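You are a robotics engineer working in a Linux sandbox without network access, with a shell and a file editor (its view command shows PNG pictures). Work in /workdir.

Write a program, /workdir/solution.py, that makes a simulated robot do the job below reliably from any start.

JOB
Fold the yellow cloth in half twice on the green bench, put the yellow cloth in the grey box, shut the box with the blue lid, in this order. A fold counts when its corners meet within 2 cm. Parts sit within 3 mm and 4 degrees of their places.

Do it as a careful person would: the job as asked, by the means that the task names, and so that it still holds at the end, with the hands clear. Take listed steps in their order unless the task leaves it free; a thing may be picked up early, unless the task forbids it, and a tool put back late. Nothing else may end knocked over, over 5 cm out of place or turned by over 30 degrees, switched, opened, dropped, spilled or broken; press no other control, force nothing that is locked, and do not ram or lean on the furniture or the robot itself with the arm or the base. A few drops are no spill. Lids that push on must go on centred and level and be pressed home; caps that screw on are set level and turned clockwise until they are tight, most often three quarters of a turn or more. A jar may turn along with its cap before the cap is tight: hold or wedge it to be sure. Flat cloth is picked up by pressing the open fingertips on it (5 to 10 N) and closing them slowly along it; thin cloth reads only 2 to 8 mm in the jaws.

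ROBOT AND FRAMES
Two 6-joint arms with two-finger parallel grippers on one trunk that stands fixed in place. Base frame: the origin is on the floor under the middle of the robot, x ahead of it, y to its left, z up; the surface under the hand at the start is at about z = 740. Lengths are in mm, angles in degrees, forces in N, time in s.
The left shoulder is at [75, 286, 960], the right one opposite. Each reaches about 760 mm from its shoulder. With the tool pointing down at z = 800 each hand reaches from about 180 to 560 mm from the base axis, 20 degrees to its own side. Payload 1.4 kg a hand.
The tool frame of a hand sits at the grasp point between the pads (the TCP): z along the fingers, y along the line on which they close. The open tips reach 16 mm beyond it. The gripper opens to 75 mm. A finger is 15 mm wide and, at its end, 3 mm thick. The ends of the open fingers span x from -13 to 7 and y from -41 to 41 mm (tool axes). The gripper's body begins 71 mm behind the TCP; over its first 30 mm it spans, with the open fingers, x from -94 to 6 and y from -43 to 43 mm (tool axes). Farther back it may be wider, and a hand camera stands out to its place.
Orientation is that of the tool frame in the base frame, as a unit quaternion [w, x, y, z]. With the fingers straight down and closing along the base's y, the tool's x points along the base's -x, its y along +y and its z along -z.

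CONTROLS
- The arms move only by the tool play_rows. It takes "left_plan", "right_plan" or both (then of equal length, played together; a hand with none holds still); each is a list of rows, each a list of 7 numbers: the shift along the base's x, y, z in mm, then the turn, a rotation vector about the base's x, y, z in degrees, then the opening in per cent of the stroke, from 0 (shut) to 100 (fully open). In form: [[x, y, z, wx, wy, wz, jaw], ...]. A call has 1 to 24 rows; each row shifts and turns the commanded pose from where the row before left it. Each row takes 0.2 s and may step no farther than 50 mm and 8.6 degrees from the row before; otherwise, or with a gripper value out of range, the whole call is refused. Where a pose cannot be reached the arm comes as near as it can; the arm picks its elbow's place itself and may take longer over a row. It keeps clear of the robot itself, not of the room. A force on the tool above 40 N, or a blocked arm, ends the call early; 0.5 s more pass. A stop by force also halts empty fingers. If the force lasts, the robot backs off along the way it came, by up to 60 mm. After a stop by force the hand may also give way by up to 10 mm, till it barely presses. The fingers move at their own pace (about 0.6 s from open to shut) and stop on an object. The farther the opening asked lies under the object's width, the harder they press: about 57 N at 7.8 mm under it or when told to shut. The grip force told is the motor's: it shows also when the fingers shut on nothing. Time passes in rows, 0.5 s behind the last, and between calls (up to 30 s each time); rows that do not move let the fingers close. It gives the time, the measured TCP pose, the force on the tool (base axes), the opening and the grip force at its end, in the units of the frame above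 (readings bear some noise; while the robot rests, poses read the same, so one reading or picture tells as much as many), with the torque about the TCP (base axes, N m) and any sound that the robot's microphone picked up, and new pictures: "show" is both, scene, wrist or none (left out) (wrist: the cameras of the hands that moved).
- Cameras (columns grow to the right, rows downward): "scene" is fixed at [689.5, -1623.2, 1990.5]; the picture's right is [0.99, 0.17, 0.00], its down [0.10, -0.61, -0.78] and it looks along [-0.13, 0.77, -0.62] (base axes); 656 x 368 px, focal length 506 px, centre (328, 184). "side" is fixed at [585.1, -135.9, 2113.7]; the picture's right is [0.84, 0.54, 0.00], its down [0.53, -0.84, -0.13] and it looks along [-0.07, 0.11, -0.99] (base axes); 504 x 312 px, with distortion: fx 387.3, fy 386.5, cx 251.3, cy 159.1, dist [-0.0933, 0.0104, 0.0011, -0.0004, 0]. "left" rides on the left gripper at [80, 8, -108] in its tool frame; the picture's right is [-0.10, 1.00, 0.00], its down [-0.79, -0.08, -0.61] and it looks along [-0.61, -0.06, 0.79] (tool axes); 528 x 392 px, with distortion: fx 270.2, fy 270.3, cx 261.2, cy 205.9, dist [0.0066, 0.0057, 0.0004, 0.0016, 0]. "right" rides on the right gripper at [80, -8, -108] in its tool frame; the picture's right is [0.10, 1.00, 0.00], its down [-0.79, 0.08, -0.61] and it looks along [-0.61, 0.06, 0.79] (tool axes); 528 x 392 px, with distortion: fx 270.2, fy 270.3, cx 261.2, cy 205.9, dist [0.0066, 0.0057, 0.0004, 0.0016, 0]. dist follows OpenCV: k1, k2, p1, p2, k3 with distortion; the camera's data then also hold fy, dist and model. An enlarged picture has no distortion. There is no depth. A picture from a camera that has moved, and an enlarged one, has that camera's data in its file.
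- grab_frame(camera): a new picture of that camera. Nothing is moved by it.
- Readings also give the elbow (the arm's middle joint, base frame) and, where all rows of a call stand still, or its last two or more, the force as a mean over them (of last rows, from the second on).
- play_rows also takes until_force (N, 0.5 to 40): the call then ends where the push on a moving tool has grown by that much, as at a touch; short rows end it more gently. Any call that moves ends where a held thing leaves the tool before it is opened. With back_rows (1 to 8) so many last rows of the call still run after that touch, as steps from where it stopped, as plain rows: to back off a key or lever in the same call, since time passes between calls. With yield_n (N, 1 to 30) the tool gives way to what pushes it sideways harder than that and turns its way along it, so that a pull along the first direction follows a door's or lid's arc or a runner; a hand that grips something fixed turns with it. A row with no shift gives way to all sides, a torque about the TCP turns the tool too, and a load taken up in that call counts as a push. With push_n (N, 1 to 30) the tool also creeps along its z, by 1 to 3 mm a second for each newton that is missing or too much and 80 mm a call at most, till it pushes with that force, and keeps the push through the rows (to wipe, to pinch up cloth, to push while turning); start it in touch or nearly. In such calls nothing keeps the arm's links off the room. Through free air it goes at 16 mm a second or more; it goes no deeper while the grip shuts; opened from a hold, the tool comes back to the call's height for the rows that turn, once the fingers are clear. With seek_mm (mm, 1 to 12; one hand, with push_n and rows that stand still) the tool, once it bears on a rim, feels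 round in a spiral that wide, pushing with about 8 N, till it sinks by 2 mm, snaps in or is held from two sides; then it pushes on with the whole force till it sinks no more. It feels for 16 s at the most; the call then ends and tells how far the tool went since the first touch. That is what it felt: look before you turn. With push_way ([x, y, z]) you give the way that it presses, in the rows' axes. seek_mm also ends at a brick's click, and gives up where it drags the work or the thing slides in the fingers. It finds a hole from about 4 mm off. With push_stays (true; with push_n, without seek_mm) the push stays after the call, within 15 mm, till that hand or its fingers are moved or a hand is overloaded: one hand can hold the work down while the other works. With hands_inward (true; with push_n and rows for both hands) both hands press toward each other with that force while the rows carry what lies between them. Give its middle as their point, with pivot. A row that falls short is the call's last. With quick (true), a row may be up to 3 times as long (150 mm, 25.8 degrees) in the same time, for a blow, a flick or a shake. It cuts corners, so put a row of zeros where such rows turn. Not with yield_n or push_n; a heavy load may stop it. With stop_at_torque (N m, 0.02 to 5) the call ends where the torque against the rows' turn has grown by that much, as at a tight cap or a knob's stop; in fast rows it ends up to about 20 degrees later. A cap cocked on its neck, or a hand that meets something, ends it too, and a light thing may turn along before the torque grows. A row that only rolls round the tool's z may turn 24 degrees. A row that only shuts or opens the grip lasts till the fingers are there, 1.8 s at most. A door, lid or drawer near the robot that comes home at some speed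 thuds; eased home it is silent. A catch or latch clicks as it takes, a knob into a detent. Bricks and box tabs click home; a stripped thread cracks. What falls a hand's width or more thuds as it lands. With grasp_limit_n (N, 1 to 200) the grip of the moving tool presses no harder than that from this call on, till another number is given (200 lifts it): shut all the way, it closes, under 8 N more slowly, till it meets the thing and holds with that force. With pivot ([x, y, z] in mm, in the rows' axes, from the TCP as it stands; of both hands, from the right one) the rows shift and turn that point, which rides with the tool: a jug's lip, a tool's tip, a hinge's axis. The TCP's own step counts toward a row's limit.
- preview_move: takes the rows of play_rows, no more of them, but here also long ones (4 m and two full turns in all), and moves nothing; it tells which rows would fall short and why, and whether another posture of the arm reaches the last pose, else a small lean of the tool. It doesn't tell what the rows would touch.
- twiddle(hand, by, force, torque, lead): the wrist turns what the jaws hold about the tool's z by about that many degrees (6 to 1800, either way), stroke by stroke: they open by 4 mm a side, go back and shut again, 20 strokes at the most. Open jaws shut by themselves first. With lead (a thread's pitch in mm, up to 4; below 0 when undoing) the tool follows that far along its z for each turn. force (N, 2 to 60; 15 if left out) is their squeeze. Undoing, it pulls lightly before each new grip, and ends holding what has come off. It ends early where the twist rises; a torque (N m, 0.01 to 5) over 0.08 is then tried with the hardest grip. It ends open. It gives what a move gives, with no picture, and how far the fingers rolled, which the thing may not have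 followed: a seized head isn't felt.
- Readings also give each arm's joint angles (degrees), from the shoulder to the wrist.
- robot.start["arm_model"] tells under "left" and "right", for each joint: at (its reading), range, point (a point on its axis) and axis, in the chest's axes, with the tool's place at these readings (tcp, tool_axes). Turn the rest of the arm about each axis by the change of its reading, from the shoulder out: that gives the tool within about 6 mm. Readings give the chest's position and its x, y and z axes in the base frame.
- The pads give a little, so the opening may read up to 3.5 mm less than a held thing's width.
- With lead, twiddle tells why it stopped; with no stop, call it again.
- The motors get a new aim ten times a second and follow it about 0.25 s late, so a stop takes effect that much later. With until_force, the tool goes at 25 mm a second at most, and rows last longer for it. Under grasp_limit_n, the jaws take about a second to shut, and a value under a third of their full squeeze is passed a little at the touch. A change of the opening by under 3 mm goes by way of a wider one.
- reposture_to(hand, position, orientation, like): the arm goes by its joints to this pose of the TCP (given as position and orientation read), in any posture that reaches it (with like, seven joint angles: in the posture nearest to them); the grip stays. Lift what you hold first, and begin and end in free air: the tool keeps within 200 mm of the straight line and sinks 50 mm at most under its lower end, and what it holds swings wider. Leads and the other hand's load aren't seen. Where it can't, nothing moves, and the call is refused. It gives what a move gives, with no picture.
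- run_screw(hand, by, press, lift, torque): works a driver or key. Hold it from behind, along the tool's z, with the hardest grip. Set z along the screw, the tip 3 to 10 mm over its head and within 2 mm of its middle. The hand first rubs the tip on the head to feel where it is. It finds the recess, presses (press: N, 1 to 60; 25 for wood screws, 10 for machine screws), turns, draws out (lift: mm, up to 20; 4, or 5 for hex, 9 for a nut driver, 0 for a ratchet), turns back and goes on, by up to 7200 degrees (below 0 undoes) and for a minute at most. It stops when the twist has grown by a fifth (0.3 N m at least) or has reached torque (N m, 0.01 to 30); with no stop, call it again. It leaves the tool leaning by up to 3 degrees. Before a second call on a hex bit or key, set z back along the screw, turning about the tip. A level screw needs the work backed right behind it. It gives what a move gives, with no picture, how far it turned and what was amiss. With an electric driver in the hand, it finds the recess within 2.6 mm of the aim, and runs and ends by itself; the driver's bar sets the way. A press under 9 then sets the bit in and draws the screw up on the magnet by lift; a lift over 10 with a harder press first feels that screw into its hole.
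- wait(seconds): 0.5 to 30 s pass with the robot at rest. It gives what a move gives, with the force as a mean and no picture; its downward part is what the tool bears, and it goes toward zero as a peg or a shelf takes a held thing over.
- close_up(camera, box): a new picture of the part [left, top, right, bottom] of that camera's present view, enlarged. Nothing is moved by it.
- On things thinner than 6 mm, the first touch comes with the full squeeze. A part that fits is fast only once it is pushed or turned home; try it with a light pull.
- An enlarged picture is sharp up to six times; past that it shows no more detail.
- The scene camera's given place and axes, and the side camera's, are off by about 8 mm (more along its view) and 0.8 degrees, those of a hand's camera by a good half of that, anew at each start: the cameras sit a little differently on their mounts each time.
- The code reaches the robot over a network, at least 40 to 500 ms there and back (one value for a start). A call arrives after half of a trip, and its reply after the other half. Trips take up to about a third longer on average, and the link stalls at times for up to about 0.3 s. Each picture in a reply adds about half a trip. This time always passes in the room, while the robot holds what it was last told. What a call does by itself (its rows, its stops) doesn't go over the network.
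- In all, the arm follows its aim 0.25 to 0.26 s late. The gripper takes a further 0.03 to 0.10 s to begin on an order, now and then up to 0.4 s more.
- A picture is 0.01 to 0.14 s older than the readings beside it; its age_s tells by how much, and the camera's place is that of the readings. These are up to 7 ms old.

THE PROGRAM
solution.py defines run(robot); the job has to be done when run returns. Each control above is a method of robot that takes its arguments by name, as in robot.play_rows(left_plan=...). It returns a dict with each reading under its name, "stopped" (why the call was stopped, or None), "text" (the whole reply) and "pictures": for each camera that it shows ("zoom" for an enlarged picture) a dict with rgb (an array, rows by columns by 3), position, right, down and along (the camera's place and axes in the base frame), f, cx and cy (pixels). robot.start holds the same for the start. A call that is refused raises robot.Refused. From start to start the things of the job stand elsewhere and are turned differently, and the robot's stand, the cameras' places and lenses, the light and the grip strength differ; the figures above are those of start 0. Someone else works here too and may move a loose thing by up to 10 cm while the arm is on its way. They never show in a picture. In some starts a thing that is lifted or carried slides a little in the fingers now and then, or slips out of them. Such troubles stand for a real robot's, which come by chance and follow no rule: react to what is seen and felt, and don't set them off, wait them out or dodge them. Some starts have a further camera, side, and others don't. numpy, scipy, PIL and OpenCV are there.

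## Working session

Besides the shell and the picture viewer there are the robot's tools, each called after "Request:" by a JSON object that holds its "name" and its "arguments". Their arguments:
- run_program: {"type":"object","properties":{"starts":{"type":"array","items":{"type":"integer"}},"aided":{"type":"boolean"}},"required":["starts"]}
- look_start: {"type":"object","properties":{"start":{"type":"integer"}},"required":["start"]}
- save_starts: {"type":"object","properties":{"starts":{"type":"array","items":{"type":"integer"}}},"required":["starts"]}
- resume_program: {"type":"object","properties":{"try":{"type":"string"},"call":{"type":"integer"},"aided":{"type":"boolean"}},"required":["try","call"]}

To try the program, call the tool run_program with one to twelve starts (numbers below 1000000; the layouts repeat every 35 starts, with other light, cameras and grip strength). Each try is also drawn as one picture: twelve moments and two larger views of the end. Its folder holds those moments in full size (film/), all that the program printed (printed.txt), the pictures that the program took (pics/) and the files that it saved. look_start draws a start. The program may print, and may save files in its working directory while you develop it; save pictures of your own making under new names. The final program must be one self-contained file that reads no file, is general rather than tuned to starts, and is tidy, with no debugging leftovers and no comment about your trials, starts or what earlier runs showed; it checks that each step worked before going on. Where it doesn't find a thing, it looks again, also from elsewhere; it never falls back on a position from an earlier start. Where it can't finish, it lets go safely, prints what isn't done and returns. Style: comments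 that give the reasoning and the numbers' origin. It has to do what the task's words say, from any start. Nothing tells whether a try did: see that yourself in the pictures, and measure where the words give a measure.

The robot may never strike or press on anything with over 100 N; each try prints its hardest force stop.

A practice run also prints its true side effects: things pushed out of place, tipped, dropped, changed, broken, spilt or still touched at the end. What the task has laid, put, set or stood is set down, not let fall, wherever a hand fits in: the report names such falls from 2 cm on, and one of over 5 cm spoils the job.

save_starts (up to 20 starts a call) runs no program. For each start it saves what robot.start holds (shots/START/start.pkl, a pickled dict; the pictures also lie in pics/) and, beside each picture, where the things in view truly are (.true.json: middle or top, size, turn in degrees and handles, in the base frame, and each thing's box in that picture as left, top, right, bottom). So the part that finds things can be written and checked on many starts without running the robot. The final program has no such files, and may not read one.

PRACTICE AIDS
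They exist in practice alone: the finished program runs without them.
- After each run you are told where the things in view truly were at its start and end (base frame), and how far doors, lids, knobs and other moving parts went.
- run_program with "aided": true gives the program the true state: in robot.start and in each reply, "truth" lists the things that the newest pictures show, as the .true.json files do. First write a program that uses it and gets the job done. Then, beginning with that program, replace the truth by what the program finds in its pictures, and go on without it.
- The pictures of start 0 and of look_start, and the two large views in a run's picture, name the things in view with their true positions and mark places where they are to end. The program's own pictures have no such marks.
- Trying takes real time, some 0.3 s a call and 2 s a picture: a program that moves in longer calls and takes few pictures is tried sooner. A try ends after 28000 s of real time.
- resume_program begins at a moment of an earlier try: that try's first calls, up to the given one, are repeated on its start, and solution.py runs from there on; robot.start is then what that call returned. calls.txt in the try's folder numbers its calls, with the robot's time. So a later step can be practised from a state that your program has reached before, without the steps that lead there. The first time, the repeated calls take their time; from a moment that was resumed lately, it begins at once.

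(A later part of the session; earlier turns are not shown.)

View /workdir/dev/m.png

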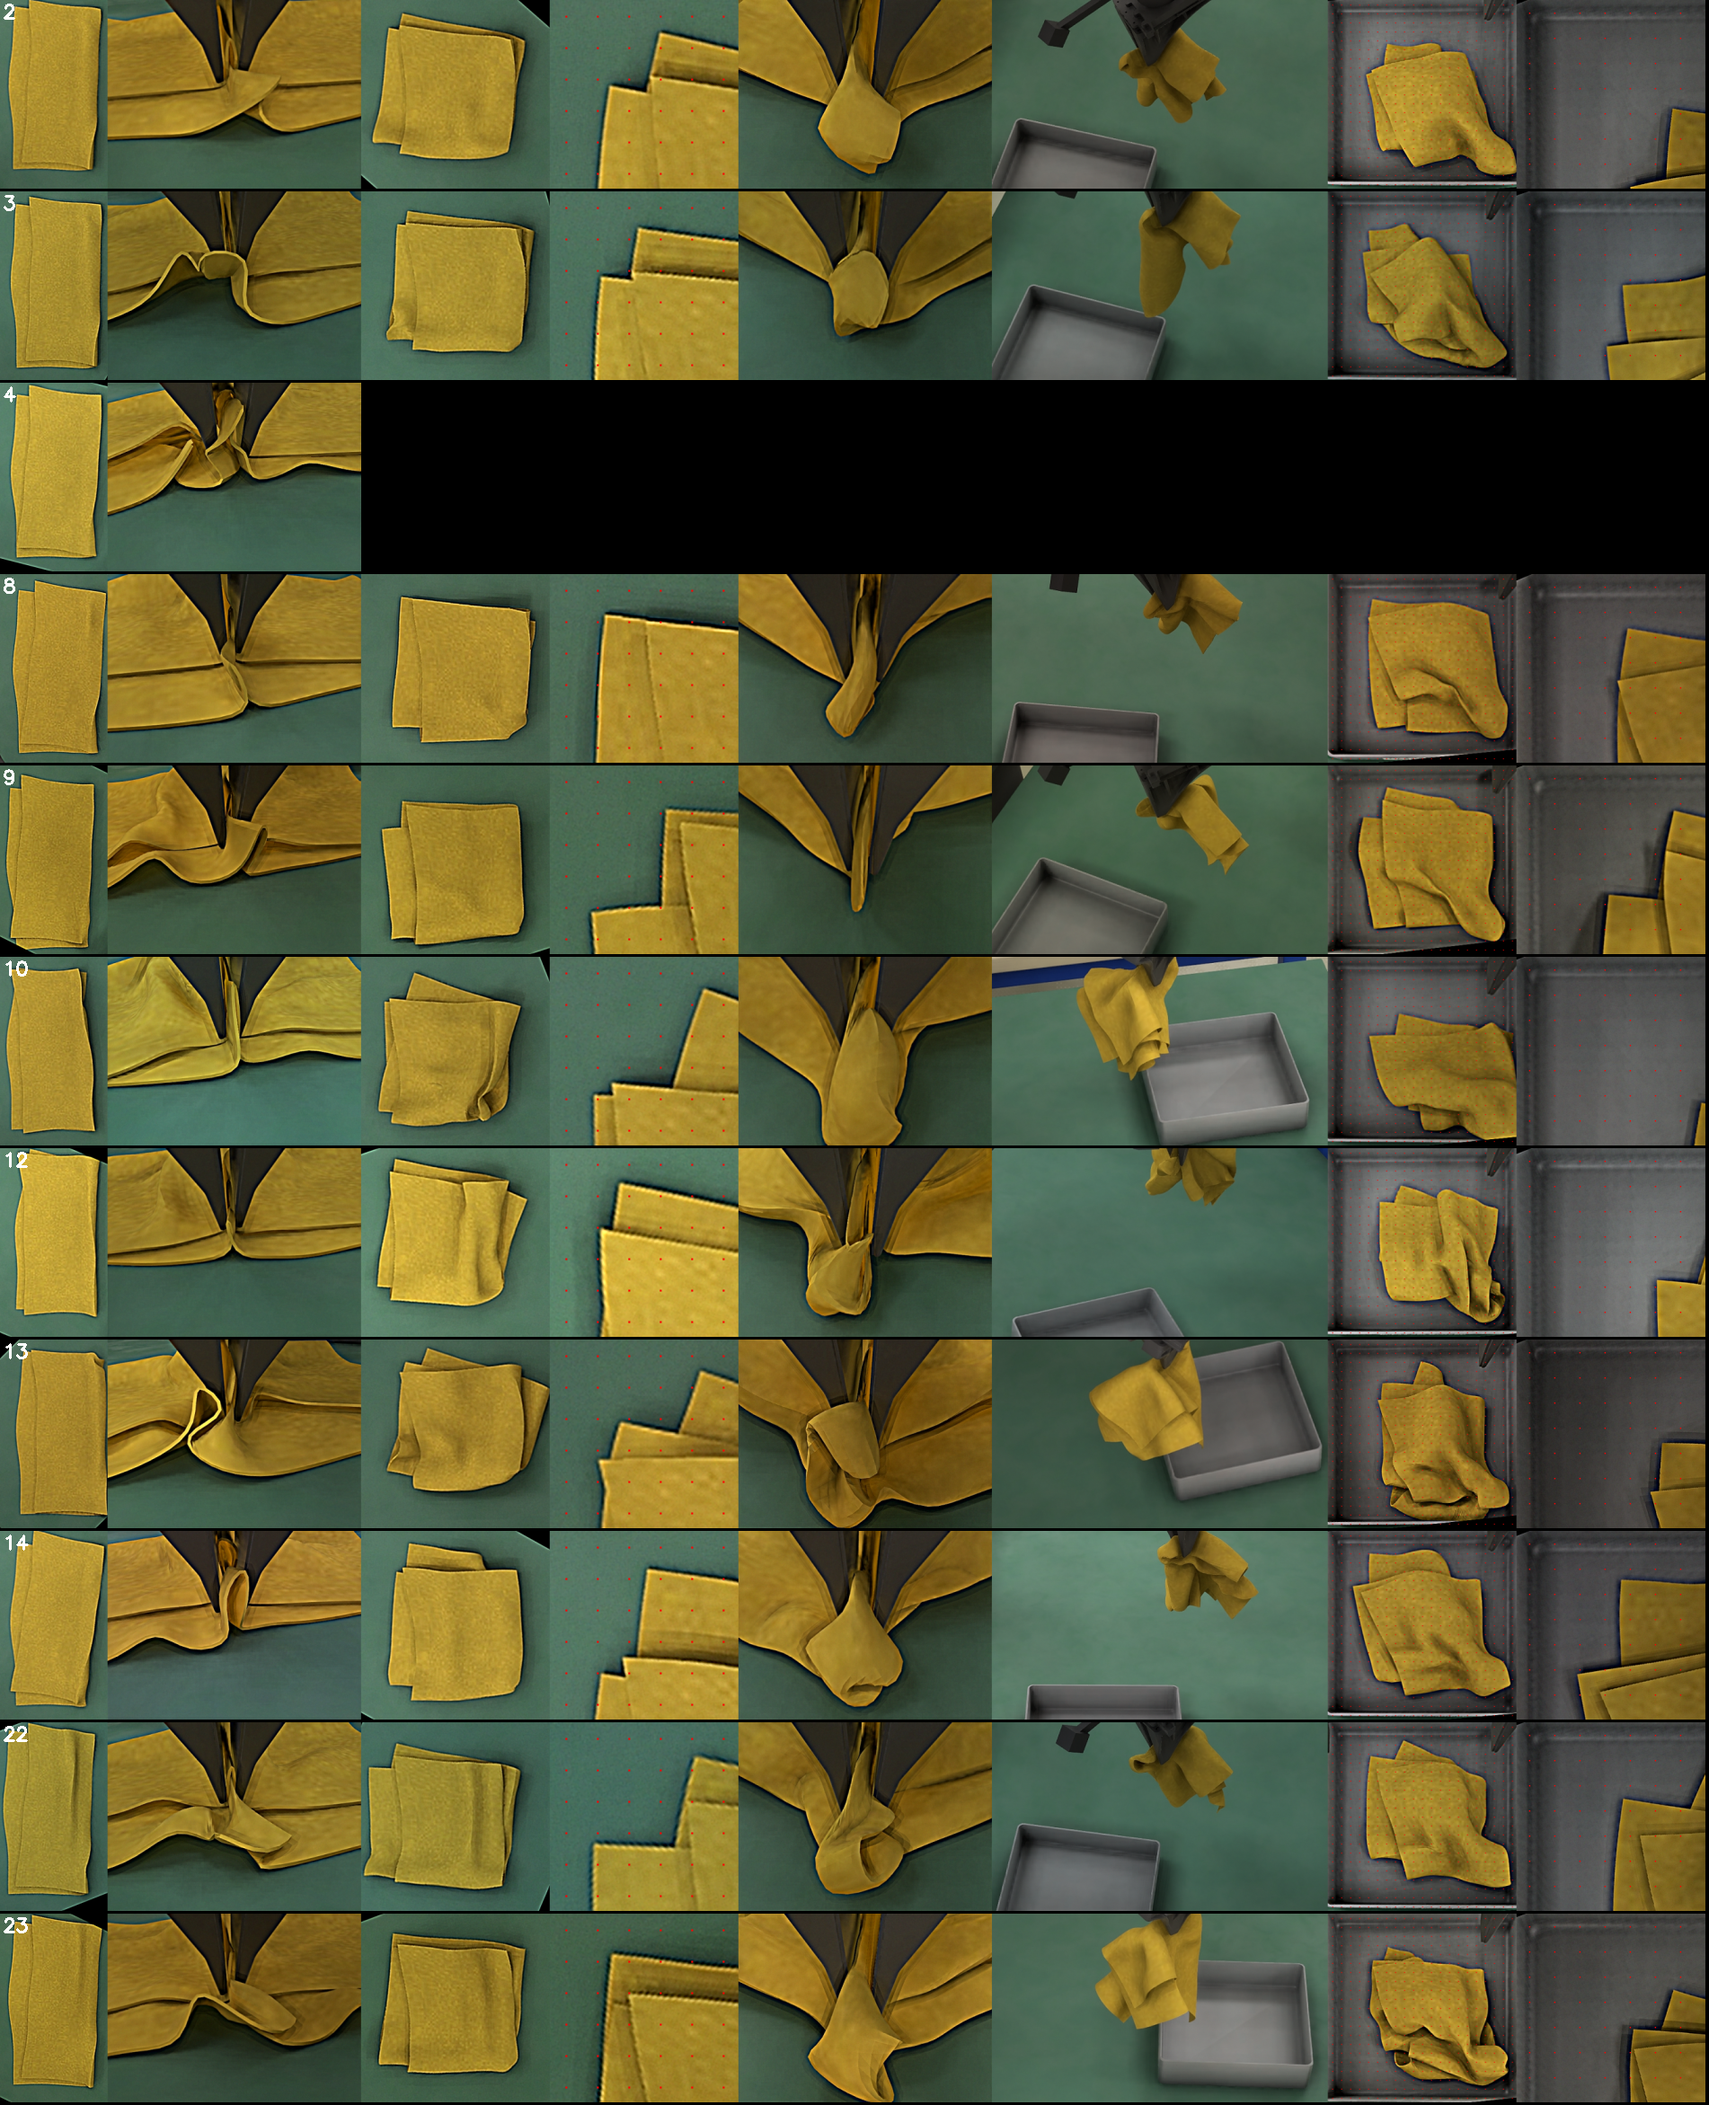

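```bash
cd /workdir && wc -l src/*.py dev/e.py dev/wrap.py && cat src/a_base.py
```

```text
  690 src/a_base.py
  118 src/b_job.py
  380 src/c_cloth.py
  172 src/d_lid.py
  139 src/dbg.py
   96 dev/e.py
    7 dev/wrap.py
 1602 total
import math
import re
from collections import namedtuple

import cv2
import numpy as np
from scipy import ndimage
from scipy.spatial.transform import Rotation

UP = np.array([0.0, 0.0, 1.0])
AHEAD = np.array([1.0, 0.0, 0.0])
DOWN = np.diag([-1.0, 1.0, -1.0])
JOINTS = [0, 1, 3, 4, 5, 6]
STROKE = 75.0
EMPTY = 0.8
TIP = np.array([4.0, 0.0, 16.0])
APEX = np.array([7.0, 38.5, 14.0])
STIFFNESS = np.array([80.0, 80.0, 80.0, 10.0, 10.0, 10.0])
ERROR_MEAN = np.r_[np.zeros(6), 0.04, 0.06, 0.45, np.zeros(9)]
ERROR_SIGMA = np.r_[1.5, 1.5, 1.5, 3, 3, 3, 0.03, 0.04, 0.2, 4, 4, 8, 0.5, 0.5, 0.5, 15, 15, 15]
PLAY = np.array([0.2, 0.15, 0.15, 0.25, 0.25, 0.3])
EASINGS = sorted((math.hypot(tilt, twist), tilt, twist) for tilt in range(-30, 55, 5) for twist in range(0, 40, 6))
EDGE_TERMS = 5
CELL = 4.0
GRID = np.stack(np.meshgrid(np.arange(140, 900, CELL), np.arange(-640, 640, CELL), 0.0, indexing="ij"), -1)[:, :, 0]

Slab = namedtuple("Slab", "name colour half radius depth top knob")
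LID = Slab("lid", "blue", 102.0, 10.0, 3.0, 9.0, 26.0)
BOX = Slab("box", "grey", 100.0, 9.0, 45.0, 45.0, 0.0)
KNOB = 13.0
# (z, least x, greatest x, half width at the least)
HULL = [(16, -13, 7, 0), (-12, -35, 15, 10), (-40, -60, 22, 20), (-71, -94, 30, 43), (-101, -94, 105, 43)]


class Trouble(Exception):
    """A step did not work."""


def turn(degrees):
    return cv2.Rodrigues(np.radians(np.asarray(degrees, float)))[0]


def turn_vector(matrix):
    return np.degrees(Rotation.from_matrix(matrix).as_rotvec())


def unit(v):
    return np.asarray(v, float) / np.linalg.norm(v)


def heading(degrees):
    return np.array([np.cos(np.radians(degrees)), np.sin(np.radians(degrees)), 0.0])


def bearing(v):
    return np.degrees(np.arctan2(v[1], v[0]))


def wrap(degrees, period=360.0):
    return (degrees + period / 2) % period - period / 2


def hand_axes(yaw=0.0, tilt=0.0):
    return turn([0, 0, yaw]) @ turn([0, -tilt, 0]) @ DOWN


def fit(blocks, mean, sigma, scales, first=None):
    x = np.array(mean if first is None else first, float)
    weight = 1.0 / np.asarray(sigma, float) ** 2
    for scale in scales:
        normal, slope = np.diag(weight), weight * (x - mean)
        for function, index in blocks:
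            part = x[index]
            miss = function(part)
            if len(miss) == 0:
                continue
            jac = np.array([function(part + 1e-3 * e) - miss for e in np.eye(len(part))]).T / 1e-3
            trust = 1.0 / (1.0 + (miss / scale) ** 2)
            normal[np.ix_(index, index)] += jac.T @ (jac * trust[:, None])
            slope[index] += jac.T @ (trust * miss)
        x -= np.linalg.solve(normal, slope)
    return x


class Arm:
    def __init__(self, name, start):
        self.name = name
        self.side = 1 if name == "left" else -1
        model, chest = start["arm_model"][name], np.array(start["chest position"])
        self.zero = np.array(model["at"])[JOINTS]
        self.limits = np.array(model["range"])[JOINTS]
        self.points = np.array(model["point"])[JOINTS] + chest
        self.axes = np.array([unit(a) for a in np.array(model["axis"])[JOINTS]])
        self.tool = (np.array(model["tcp"]) + chest,
                     Rotation.from_matrix(np.array(model["tool_axes"]).T).as_matrix())
        self.base = self.points[0]
        place, rot, points, _ = self.chain(np.array([0, 0, 90, 90, 90, 0]))
        self.shoulder = points[1] - self.base
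        self.wrist = rot.T @ (np.array([points[5][0], place[1], points[4][2]]) - place)
        forearm = points[3] - points[2]
        self.lengths = points[2][2] - points[1][2], np.linalg.norm(forearm), points[3][2] - points[4][2]
        self.crook = math.atan2(forearm[2], forearm[0])
        self.errors = ERROR_MEAN.copy()
        self.trim = np.zeros(6)
        self.read(start)
        self.command = self.chain(self.angles)[:2]
        self.adrift = True
        self.jaw = self.width
        place, axes = camera_pose(start["pictures"][name])
        self.mount = (self.command[1].T @ (place - self.command[0]), self.command[1].T @ axes)

    def read(self, reply):
        self.angles = np.array(reply[self.name + "_joint angles"])[JOINTS]
        self.width = reply[self.name + "_gripper_width"]
        self.force = np.array(reply.get(self.name + "_mean force", reply[self.name + "_ft_force"]))

    def chain(self, angles):
        rot, shift, points, axes = np.eye(3), np.zeros(3), [], []
        for point, axis, angle in zip(self.points, self.axes, angles - self.zero):
            points.append(rot @ point + shift)
            axes.append(rot @ axis)
            rot = rot @ turn(axis * angle)
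            shift = points[-1] - rot @ point
        return rot @ self.tool[0] + shift, rot @ self.tool[1], np.array(points), np.array(axes)

    def moments(self, angles):
        place, rot, points, axes = self.chain(angles)
        masses = [(2, points[2], 9.0), (3, points[3], 8.0), (6, place + rot @ [-40, 0, -120], 12.0)]
        return np.array([sum(np.cross(at - points[j], -UP * newtons) @ axes[j] / 1000
                             for link, at, newtons in masses if link > j) for j in (1, 2, 3)])

    def slack(self, angles, errors=None, moments=None):
        errors = self.errors if errors is None else errors
        moments = self.moments(angles) if moments is None else moments
        return errors[:6] + np.r_[0, errors[6:9] * moments, 0, 0]

    def pose(self):
        place, rot = self.chain(self.angles + self.slack(self.angles))[:2]
        return place + self.errors[15:], rot

    def tip(self):
        place, rot = self.pose()
        return place + rot @ TIP

    def lens(self, errors=None):
        errors = self.errors if errors is None else errors
        return self.mount[0] + self.mount[1] @ errors[9:12], self.mount[1] @ turn(errors[12:15])

    def camera(self, angles, errors=None, moments=None, play=0.0):
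        errors = self.errors if errors is None else errors
        place, rot = self.chain(angles + self.slack(angles, errors, moments) + play)[:2]
        offset, axes = self.lens(errors)
        return place + errors[15:] + rot @ offset, rot @ axes

    def solve(self, place, rot, margin=0.0):
        wrist = place - self.errors[15:] + rot @ self.wrist - self.base
        swing = math.atan2(wrist[1], wrist[0])
        cos, sin = math.cos(swing), math.sin(swing)
        x, _, z = (np.array([[cos, sin, 0], [-sin, cos, 0], [0, 0, 1]]) @ rot).T
        pitch = math.atan2(z[0], z[2]) % (2 * math.pi)
        level = np.array([math.cos(pitch), 0, -math.sin(pitch)])
        roll = math.atan2(x @ [-z[1] * math.sin(pitch), math.hypot(z[0], z[2]), -z[1] * math.cos(pitch)], x @ level)
        upper, fore, link = self.lengths
        out = math.hypot(wrist[0], wrist[1]) - self.shoulder[0] - link * math.sin(pitch)
        high = wrist[2] - self.shoulder[2] - link * math.cos(pitch)
        bend = (out ** 2 + high ** 2 - upper ** 2 - fore ** 2) / (2 * upper * fore)
        if abs(bend) > math.cos(math.radians(3 * margin)):
            return None
        bend = math.acos(bend)
        lift = math.atan2(out, high) - math.atan2(fore * math.sin(bend), upper + fore * math.cos(bend))
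        elbow = bend + self.crook
        angles = np.degrees([-self.side * swing, lift, elbow, pitch - lift - elbow,
                             math.pi / 2 + self.side * math.asin(z[1]), -self.side * roll])
        inside = (angles > self.limits[:, 0] + margin).all() and (angles < self.limits[:, 1] - margin).all()
        return angles if inside else None

    def reaches(self, tip, rot, margin=6.0):
        place = tip - rot @ TIP
        camera, palm = place + rot @ self.mount[0] - self.base, place - 160 * rot[:, 2]
        clear = (camera[0] > 138 or camera[2] > 50) and palm[0] > (252 if abs(palm[1]) < 200 else 225)
        return clear and self.solve(place, rot, margin) is not None

    def ease(self, tip, rot, margin=6.0):
        """The reachable axes nearest to the wanted ones, and how far they differ."""
        swing = bearing(tip - self.base)
        back = -np.sign(wrap(bearing(-rot[:, 0]) - swing))
        for cost, tilt, twist in EASINGS:
            eased = turn(heading(swing - 90) * tilt) @ turn(UP * back * twist) @ rot
            if self.reaches(tip, eased, margin):
                return eased, cost
        return rot, np.inf

    def aim(self, tip, rot):
        angles = self.solve(tip - rot @ TIP, rot)
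        if angles is None:
            raise Trouble(f"the {self.name} hand cannot reach {np.round(tip)}")
        return angles - self.slack(angles)

    def order(self, tip, rot, push=None):
        angles = self.aim(tip, rot)
        if push is not None:
            points, axes = self.chain(angles)[2:]
            angles = angles + np.degrees(np.cross(axes, tip - points) @ push / 1000 / STIFFNESS)
        return self.chain(angles + self.trim)[:2]


def camera_pose(picture):
    axes = np.c_[picture["right"], picture["down"], picture["along"]]
    return np.array(picture["position"], float), Rotation.from_matrix(axes).as_matrix()


class View:
    def __init__(self, picture, arm=None):
        self.rgb = picture["rgb"]
        self.arm = arm
        self.angles = None if arm is None else arm.angles.copy()
        self.place, self.axes = camera_pose(picture) if arm is None else arm.camera(arm.angles)
        self.focal = picture["f"]
        self.matrix = np.array([[picture["f"], 0, picture["cx"] - 0.5],
                                [0, picture.get("fy", picture["f"]), picture["cy"] - 0.5], [0, 0, 1]])
        self.dist = np.array(picture.get("dist", np.zeros(5)), float)
        hsv = cv2.cvtColor(cv2.GaussianBlur(self.rgb, (0, 0), 0.7), cv2.COLOR_RGB2HSV).astype(int)
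        hue, sat, val = 2 * hsv[..., 0], hsv[..., 1], hsv[..., 2]
        self.yellow = (hue > 32) & (hue < 70) & (sat > 145) & (val > 35)
        self.green = (hue > 80) & (hue < 190) & (sat > 45) & (val > 18)
        self.blue = (hue > 205) & (hue < 250) & (sat > 80) & (val > 40)
        self.grey = (sat < 60) & (val > 55) & ~self.green

    def rays(self, pixels):
        if len(pixels) == 0:
            return np.zeros((0, 3))
        flat = cv2.undistortPoints(np.array(pixels, float).reshape(-1, 1, 2), self.matrix, self.dist)
        return np.c_[flat.reshape(-1, 2), np.ones(len(pixels))]

    def on_level(self, pixels, z):
        rays = self.rays(pixels) @ self.axes.T
        return self.place + rays * ((z - self.place[2]) / np.minimum(rays[:, 2:], -1e-3))

    def pixels(self, points):
        local = (np.asarray(points, float).reshape(-1, 3) - self.place) @ self.axes
        flat = local[:, :2] / np.maximum(local[:, 2:], 1e-6)
        ahead = (local[:, 2] > 1) & (np.abs(flat).max(axis=1) < 1.5)
        x, y = np.where(ahead[:, None], flat, 0.0).T
        k1, k2, p1, p2, k3 = self.dist
        r2 = x * x + y * y
        radial = 1 + r2 * (k1 + r2 * (k2 + r2 * k3))
        bent = np.c_[x * radial + 2 * p1 * x * y + p2 * (r2 + 2 * x * x),
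                     y * radial + p1 * (r2 + 2 * y * y) + 2 * p2 * x * y]
        return np.where(ahead[:, None], bent * np.diag(self.matrix)[:2] + self.matrix[:2, 2], -1e4)

    def at(self, image, pixels, order=0):
        pixels = np.asarray(pixels)
        return ndimage.map_coordinates(image, [pixels[..., 1], pixels[..., 0]], order=order)

    def border(self, mask, outside, shade, every=5):
        """Sub-pixel points where the mask meets the outside mask."""
        labels, _ = ndimage.label(mask)
        mask = mask & (np.bincount(labels.ravel())[labels] > 300)
        contours = cv2.findContours(mask.astype(np.uint8), cv2.RETR_EXTERNAL, cv2.CHAIN_APPROX_NONE)[0]
        if not contours:
            return np.zeros((0, 2))
        pixels = np.vstack([c[::every, 0] for c in contours])
        pixels = pixels[((pixels > 6) & (pixels < np.array(mask.shape[::-1]) - 7)).all(axis=1)]
        slope = np.dstack(np.gradient(cv2.GaussianBlur(mask.astype(np.float32), (0, 0), 2))[::-1])
        out = -slope[pixels[:, 1], pixels[:, 0]]
        out /= np.linalg.norm(out, axis=1, keepdims=True) + 1e-9
        keep = self.at(outside, pixels + 5 * out) & self.at(outside, pixels + 3 * out)
        pixels, out = pixels[keep], out[keep]
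        steps = np.arange(-4, 4.01, 0.25)
        profile = self.at(shade, pixels[:, None] + steps[:, None] * out[:, None], 1)
        high, low = profile[:, :4].mean(axis=1), profile[:, -4:].mean(axis=1)
        share = np.clip((profile - low[:, None]) / (high - low + 1e-6)[:, None], 0, 1)
        return pixels + out * (0.25 * share.sum(axis=1) - 4.125)[:, None]

    def yellowness(self):
        return self.rgb.astype(np.float32) @ np.float32([1.0, 0.3, -0.8])

    def rim(self, colour):
        rgb = self.rgb.astype(np.float32)
        return self.border(getattr(self, colour), self.green, rgb @ np.float32([0.5, -1.0, 0.5]), 3)

    def cloth_border(self, every=5):
        return self.border(self.yellow, self.green, self.yellowness(), every)


def finger_apexes(view):
    """Pixels of the two finger ends, each only where cloth lies behind it."""
    arm, found = view.arm, {}
    shade = view.yellowness()
    for sign in (1, -1):
        local = (APEX * [1, sign, 1] - arm.mount[0]) @ arm.mount[1]
        u, v = np.round(view.matrix @ local / local[2])[:2].astype(int)
        left, top = u - 40, v - 35
        patch, cloth = shade[top:v + 35, left:u + 40], view.yellow[top:v + 35, left:u + 40]
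        if cloth.mean() < 0.3:
            continue
        bright, dark = np.median(patch[cloth]), np.percentile(patch, 2)
        fine = cv2.resize(patch, None, fx=4, fy=4, interpolation=cv2.INTER_LINEAR)
        labels, _ = ndimage.label(fine < (bright + dark) / 2)
        lowest = labels[-1][labels[-1] > 0]
        if len(lowest) == 0:
            continue
        rows, columns = np.nonzero(labels == np.bincount(lowest).argmax())
        end = rows < rows.min() + 8
        apex = np.array([left + (columns[end].mean() + 0.5) / 4 - 0.5, top + rows.min() / 4 - 0.5])
        around = np.linspace(np.pi, 2 * np.pi, 9)
        if rows.min() > 8 and np.ptp(columns[end]) < 40 and view.at(
                view.yellow, apex + 6 * np.c_[np.cos(around), np.sin(around)]).all():
            found[sign] = apex
    return found


def outline_miss(points, corners, bows):
    nearest, miss, normals = np.full(len(points), 1e9), np.zeros(len(points)), np.zeros((len(points), 2))
    for k in range(4):
        edge = corners[(k + 1) % 4] - corners[k]
        length = np.linalg.norm(edge)
        normal = np.array([edge[1], -edge[0]]) / length
        along = (points - corners[k]) @ edge / length ** 2
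        within = np.clip(along, 0, 1)
        off = (points - corners[k]) @ normal - np.sin(np.pi * np.outer(within, 1 + np.arange(EDGE_TERMS))) @ bows[k]
        distance = np.hypot(off, (along - within) * length)
< truncated lines 332-416 >
...(ways[:, 2], -0.05)
            off, normals = outline_miss(place[:2] + ways[:, :2] * depth[:, None],
                                        x[:8].reshape(4, 2), x[9:shape].reshape(4, -1))
            slant = np.abs(ways[:, 2]) / np.hypot(ways[:, 2], (ways[:, :2] * normals).sum(axis=1))
            return off * slant * view.focal / depth / 0.7
        return miss

    def apex_block(view, sign, ray):
        def miss(x):
            offset, axes = view.arm.lens(x)
            local = (APEX * [1, sign, 1] - offset) @ axes
            return (local[:2] / local[2] - ray[:2]) * view.focal / 0.7
        return miss

    def square(x):
        sides = np.linalg.norm(x.reshape(4, 2) - np.roll(x.reshape(4, 2), 1, axis=0), axis=1)
        return np.r_[(sides - sides.mean()) / 4, (np.linalg.norm(x[:2] - x[4:6]) - np.linalg.norm(x[2:4] - x[6:])) / 10]

    def anchor_block(arm):
        angles = np.mean([view.angles for view in views if view.arm is arm], axis=0)
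        read, moments = arm.chain(angles)[0], arm.moments(angles)
        return lambda x: (arm.chain(angles + arm.slack(angles, x, moments))[0] + x[15:] - read) / 4

    blocks += [(square, np.arange(8))] + [(anchor_block(arm), own[arm]) for arm in arms]
    for view in views:
        play = sum(map(len, mean)) + np.arange(6)
        mean.append(np.zeros(6))
        sigma.append(PLAY)
        pixels = view.cloth_border()
        near = np.linalg.norm(view.on_level(pixels, bench) - corners.mean(axis=0), axis=1) < 300
        edges.append((edge_block(view, view.rays(pixels[near]), view.arm.moments(view.angles)),
                      np.r_[np.arange(shape), own[view.arm], play]))
        blocks += [(apex_block(view, sign, view.rays([pixel])[0]), own[view.arm])
                   for sign, pixel in finger_apexes(view).items()]
    x = fit(edges + blocks, np.concatenate(mean), np.concatenate(sigma), [60, 40, 25, 15, 10, 6, 4, 3, 2, 2, 2, 2])
    for arm in arms:
        arm.errors = x[own[arm]]
    misses = [np.percentile(np.abs(f(x[i])), 75) * 0.7 if len(f(x[i])) else 0.0 for f, i in edges]
    play = np.abs([x[i[-6:]] / PLAY for _, i in edges]).max()
    note("calibrate", x[8], np.round(misses, 2).tolist(), play, len(blocks) - 3)  #D
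    return Sheet(np.c_[x[:8].reshape(4, 2), np.full(4, x[8])], x[9:shape].reshape(4, -1)), max(misses) < 1.5 and play < 4


def spot_slab(views, slab, height, least=0.25):
    """Rough pose of the box or lid: a square rimmed with its colour, with green all round it."""
    counts = np.zeros((3, GRID[..., 0].size))
    for view in views:
        pixels = view.pixels(GRID + UP * height)
        counts += [view.at(mask, pixels) for mask in (getattr(view, slab.colour), view.yellow, view.green)]
    seen = counts.sum(axis=0).reshape(GRID.shape[:2]) > 0
    own, yellow, green = (counts / (counts.sum(axis=0) + 1e-6)).reshape(3, *GRID.shape[:2]).astype(np.float32)
    reach = np.arange(-38, 39) * CELL
    offsets = np.stack(np.meshgrid(reach, reach, 0.0, indexing="ij"), -1)[:, :, 0]
    best = 0.0, None
    for yaw in range(-42, 48, 6):
        out = np.abs(offsets @ turn(UP * yaw)).max(axis=-1) - slab.half
        score = 1.0
        for share, low, high in ((own + yellow, -slab.half - 1, -2), (own, -18, -2), (green + 0.4 * ~seen, 2, 18)):
            zone = ((out > low) & (out < high)).astype(np.float32)
            score = score * cv2.filter2D(share.astype(np.float32), -1, zone / zone.sum(), borderType=cv2.BORDER_CONSTANT)
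        if score.max() > best[0]:
            best = score.max(), (GRID.reshape(-1, 3)[score.argmax()] + UP * height, turn(UP * yaw))
    note("spot", slab.name, best[0], best[1] and (best[1][0], bearing(best[1][1][:, 0])))  #D
    return best[1] if best[0] > least else None


def trace_slab(views, slab, guess, sigma, gate=25.0):
    """Fits the silhouette; gives the pose and how many of the four sides were seen to fit."""
    rays = [view.rays(view.rim(slab.colour)) @ view.axes.T for view in views]
    eyes = np.vstack([np.tile(view.place, (len(own), 1)) for view, own in zip(views, rays)])
    rays = np.vstack(rays)
    steep = rays[:, 2] < -0.3
    eyes, rays = eyes[steep], rays[steep]

    def pose(x):
        return guess[0] + x[:3], turn(x[3:]) @ guess[1]

    def grazes(x):
        place, rot = pose(x)
        start, way = (eyes - place) @ rot, rays @ rot
        depth = (np.linspace(0, -slab.depth, 2 + int(slab.depth / 6)) - start[:, 2:]) / way[:, 2:]
        points = start[:, None, :2] + way[:, None, :2] * depth[..., None]
        corner = np.abs(points) - (slab.half - slab.radius)
        out = np.linalg.norm(np.maximum(corner, 0), axis=-1) + np.minimum(corner.max(axis=-1), 0) - slab.radius
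        return out.min(axis=1), points[np.arange(len(out)), out.argmin(axis=1)]

    near = np.abs(grazes(np.zeros(6))[0]) < gate
    eyes, rays = eyes[near], rays[near]
    x = fit([(lambda x: grazes(x)[0], np.arange(6))], np.zeros(6), sigma, [15, 10, 6, 3, 2, 1, 1, 0.7])
    out, points = grazes(x)
    points = points[np.abs(out) < 1.5]
    sides = np.bincount(np.round(np.arctan2(points[:, 1], points[:, 0]) / (np.pi / 2)).astype(int) % 4, minlength=4)
    note("trace", slab.name, pose(x)[0], turn_vector(pose(x)[1]), sides, len(out), np.round(np.median(np.abs(out)), 2) if len(out) else None)  #D
    return pose(x), int((sides >= 10).sum())


def between(a, b, t):
    return a[0] + t * (b[0] - a[0]), turn(t * turn_vector(b[1] @ a[1].T)) @ a[1]


def viewpoint(arm, target, distance, yaw, tilt=0.0, ahead=22.0):
    """A pose from which the hand camera sees the target, `ahead` degrees off the tool's z."""
    for extra in range(0, 60, 5):
        rot = turn(heading(bearing(target - arm.base) - 90) * extra) @ hand_axes(yaw, tilt)
        sight = rot @ [-np.sin(np.radians(ahead)), 0, np.cos(np.radians(ahead))]
        tip = target - distance * sight + rot @ (TIP - arm.mount[0])
        if arm.reaches(tip, rot):
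            return tip, rot
    return None


class Rig:
    def __init__(self, robot):
        self.robot = robot
        self.left, self.right = self.arms = [Arm(name, robot.start) for name in ("left", "right")]
        self.fixed = [name for name in ("scene", "side") if name in robot.start["pictures"]]
        self.bench = 740.0
        self.reply = robot.start
        self.free = np.zeros(GRID.shape[:2], bool)
        self.places = {"cloth": None, "box": None, "lid": None}
        self.size = None

    def play(self, commands, jaws=None, **options):
        """commands: arm -> list of commanded poses, one for each row."""
        count, done = len(next(iter(commands.values()))), 0
        while done < count:
            part, plans = range(done, min(done + 24, count)), {}
            for arm, poses in commands.items():
                rows = plans[arm.name + "_plan"] = []
                for k in part:
                    arm.jaw = arm.jaw if jaws is None else jaws[k]
                    step = np.r_[poses[k][0] - arm.command[0], turn_vector(poses[k][1] @ arm.command[1].T)]
                    step /= max(1.0, np.linalg.norm(step[:3]) / 49, np.linalg.norm(step[3:]) / 8.5)
                    rows.append([*step.tolist(), float(np.clip(100 * arm.jaw / STROKE, 0, 100))])
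                    arm.command = arm.command[0] + step[:3], turn(step[3:]) @ arm.command[1]
            self.reply = self.robot.play_rows(**plans, **options)
            for arm in self.arms:
                arm.read(self.reply)
            stopped, done = self.reply["stopped"] or "", part.stop
            if stopped or "out of reach" in self.reply["text"]:
                note("STOPPED", self.reply["time_s"], [k.replace("out of reach, approached as far as the arm can","short")[:105] for k in self.reply["text"].split("\n") if not re.match("(left|right|chest|time)[_ ][a-z_ ]*:|stops so|.*joints allow", k)], [a.width for a in commands])  #D
                for arm in commands:
                    if stopped or arm.name + " hand out of reach" in self.reply["text"]:
                        arm.command, arm.adrift = arm.chain(arm.angles)[:2], True
                row = re.search(r"row (\d+)", stopped)
                if row and "left the tool" in stopped and all(arm.width > EMPTY for arm in commands):
                    done = min(part.start + int(row.group(1)), count - 1)
                elif stopped or max(map(float, re.findall(r"short by ([\d.]+) mm", self.reply["text"])), default=99) > 12:
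                    return False
        return True

    def follow(self, tracks, speed, jaw=None, **options):
        """tracks: arm -> commanded poses to pass through; speed in mm/s."""
        tracks = {arm: [arm.command] + list(track) for arm, track in tracks.items()}
        cost = np.max([[max(np.linalg.norm(b[0] - a[0]) / (0.2 * speed),
                            np.linalg.norm(turn_vector(b[1] @ a[1].T)) / min(8.0, 0.1 * speed), 1e-6)
                        for a, b in zip(track, track[1:])] for track in tracks.values()], axis=0)
        marks = np.r_[0, np.cumsum(cost)]
        pace = np.ones(int(np.ceil(marks[-1])) + 1)
        pace[0] = pace[-1] = 0.5
        where = np.interp(np.cumsum(pace) / pace.sum() * marks[-1], marks, np.arange(len(marks)))
        legs = np.minimum(where.astype(int), len(cost) - 1)
        commands = {arm: [between(track[k], track[k + 1], w - k) for k, w in zip(legs, where)]
                    for arm, track in tracks.items()}
        return self.play(commands, None if jaw is None else [jaw] * len(where), **options)

    def move(self, stations, speed=100.0, jaw=None):
        """stations: a list of dicts arm -> (tip, axes), passed in straight lines."""
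        if not self.follow({arm: [arm.order(*poses[arm]) for poses in stations] for arm in stations[0]}, speed, jaw):
            raise Trouble("a move was cut short")

    def travel(self, goals, jaw=None):
        tracks = {}
        for arm, (tip, rot) in goals.items():
            arm.trim = np.zeros(6)
            goal = arm.aim(tip, rot)
            track = [arm.chain(arm.angles + t * (goal - arm.angles))[:2] for t in np.linspace(0, 1, 9)]
            floor = min(track[0][0][2], track[-1][0][2])
            tracks[arm] = [(place + UP * max(0.0, floor - place[2]), axes) for place, axes in track[1:]]
        if not self.follow(tracks, 220.0, jaw):
            return False
        for arm in goals:
            if arm.adrift:
                self.anchor(arm)
        return True

    def allows(self, stations):
        """Asks the robot whether it would pass these stations clear of itself."""
        plans = {}
        for arm in stations[0]:
            if any(arm.solve(poses[arm][0] - poses[arm][1] @ TIP, poses[arm][1]) is None for poses in stations):
                return False
            track = [arm.command] + [arm.order(*poses[arm]) for poses in stations]
            plans[arm.name + "_plan"] = [[*(b[0] - a[0]).tolist(), *turn_vector(b[1] @ a[1].T).tolist(), min(100.0, 100 * arm.jaw / STROKE)]
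                                         for a, b in zip(track, track[1:])]
        text = self.robot.preview_move(**plans)["text"]
        if "fall short" in text: note("preview", text[:150])  #D
        return "fall short" not in text

    def anchor(self, arm):
        x, y, z, w = Rotation.from_matrix(arm.command[1]).as_quat()
        try:
            self.reply = self.robot.reposture_to(hand=arm.name, position=arm.command[0].tolist(), orientation=[w, x, y, z],
                                                 like=self.reply[arm.name + "_joint angles"])
        except self.robot.Refused:
            return
        arm.read(self.reply)
        arm.adrift = False

    def settle(self, poses, tolerance=1.0):
        for _ in range(3):
            off = {arm: pose for arm, pose in poses.items()
                   if np.linalg.norm((arm.tip() - pose[0]) * [1, 1, 0.5]) > tolerance
                   or np.linalg.norm(turn_vector(arm.pose()[1] @ pose[1].T)) > 0.5 * tolerance}
            if not off:
                break
            for arm, pose in off.items():
                arm.trim = np.clip(arm.trim + 0.8 * (arm.aim(*pose) - arm.angles), -2, 2)
            self.play({arm: [arm.order(*pose)] * 2 for arm, pose in off.items()})
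        show(self, "settled", list(poses), poses)  #D

    def press(self, poses, force):
        tracks = {arm: [arm.order(tip - UP, rot), arm.order(tip, rot, -force * UP)] for arm, (tip, rot) in poses.items()}
        if not self.follow(tracks, 40.0):
            raise Trouble("the hand met something on its way down")

    def hold(self, arms, jaws):
        return self.play({arm: [arm.command] * len(jaws) for arm in arms}, jaws)

    def home(self, arm):
        return np.array([280.0, arm.side * 330.0, self.bench + 220]), hand_axes()

    def look(self, arm):
        return View(self.robot.grab_frame(camera=arm.name)["pictures"][arm.name], arm)

    def look_fixed(self):
        return [View(self.robot.grab_frame(camera=name)["pictures"][name]) for name in self.fixed]

    def chart(self, views):
        free, taken = False, False
        for view in views:
            pixels = view.pixels(GRID + UP * self.bench)
            free = free | view.at(view.green | view.yellow, pixels)
            taken = taken | view.at(view.blue | view.grey, pixels)
        self.free = np.where(free | taken, free, self.free.ravel()).reshape(self.free.shape)

    def room(self):
        """A function: how far points lie inside the free part of the bench (below 0: outside)."""
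        free = ndimage.binary_closing(self.free, iterations=2)
        depth = CELL * (ndimage.distance_transform_edt(free) - ndimage.distance_transform_edt(~free))
        return lambda points: ndimage.map_coordinates(depth, ((points - GRID[0, 0])[:, :2] / CELL).T, order=1, mode="nearest")

    def gap(self, points):
        """How near the points come to the box, the lid or its knob."""
        least = np.inf
        for slab in (BOX, LID):
            pose = self.places[slab.name]
            if pose is not None:
                local = (points - pose[0]) @ pose[1]
                for half, top in ((slab.half, 0.0), (KNOB, slab.knob)):
                    out = np.c_[np.abs(local[:, :2]) - half, local[:, 2] - top]
                    least = min(least, (np.linalg.norm(np.maximum(out, 0), axis=1) + np.minimum(out.max(axis=1), 0)).min())
        return least


def hull(stations, jaw):
    """Points on the outside of the hands at these stations."""
    local = np.array([(x, sign * max(half, jaw / 2 + 4), z) for z, low, high, half in HULL
                      for x in np.linspace(low, high, 5) for sign in (-1, 0, 1)]) - TIP
    return np.vstack([tip + local @ rot.T for poses in stations for tip, rot in poses.values()])


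def eased(poses):
    return {arm: (tip, arm.ease(tip, rot)[0]) for arm, (tip, rot) in poses.items()}


def shifted(poses, shift):
    return {arm: (tip + shift, rot) for arm, (tip, rot) in poses.items()}


def raised(poses, height):
    return eased(shifted(poses, UP * height))
```

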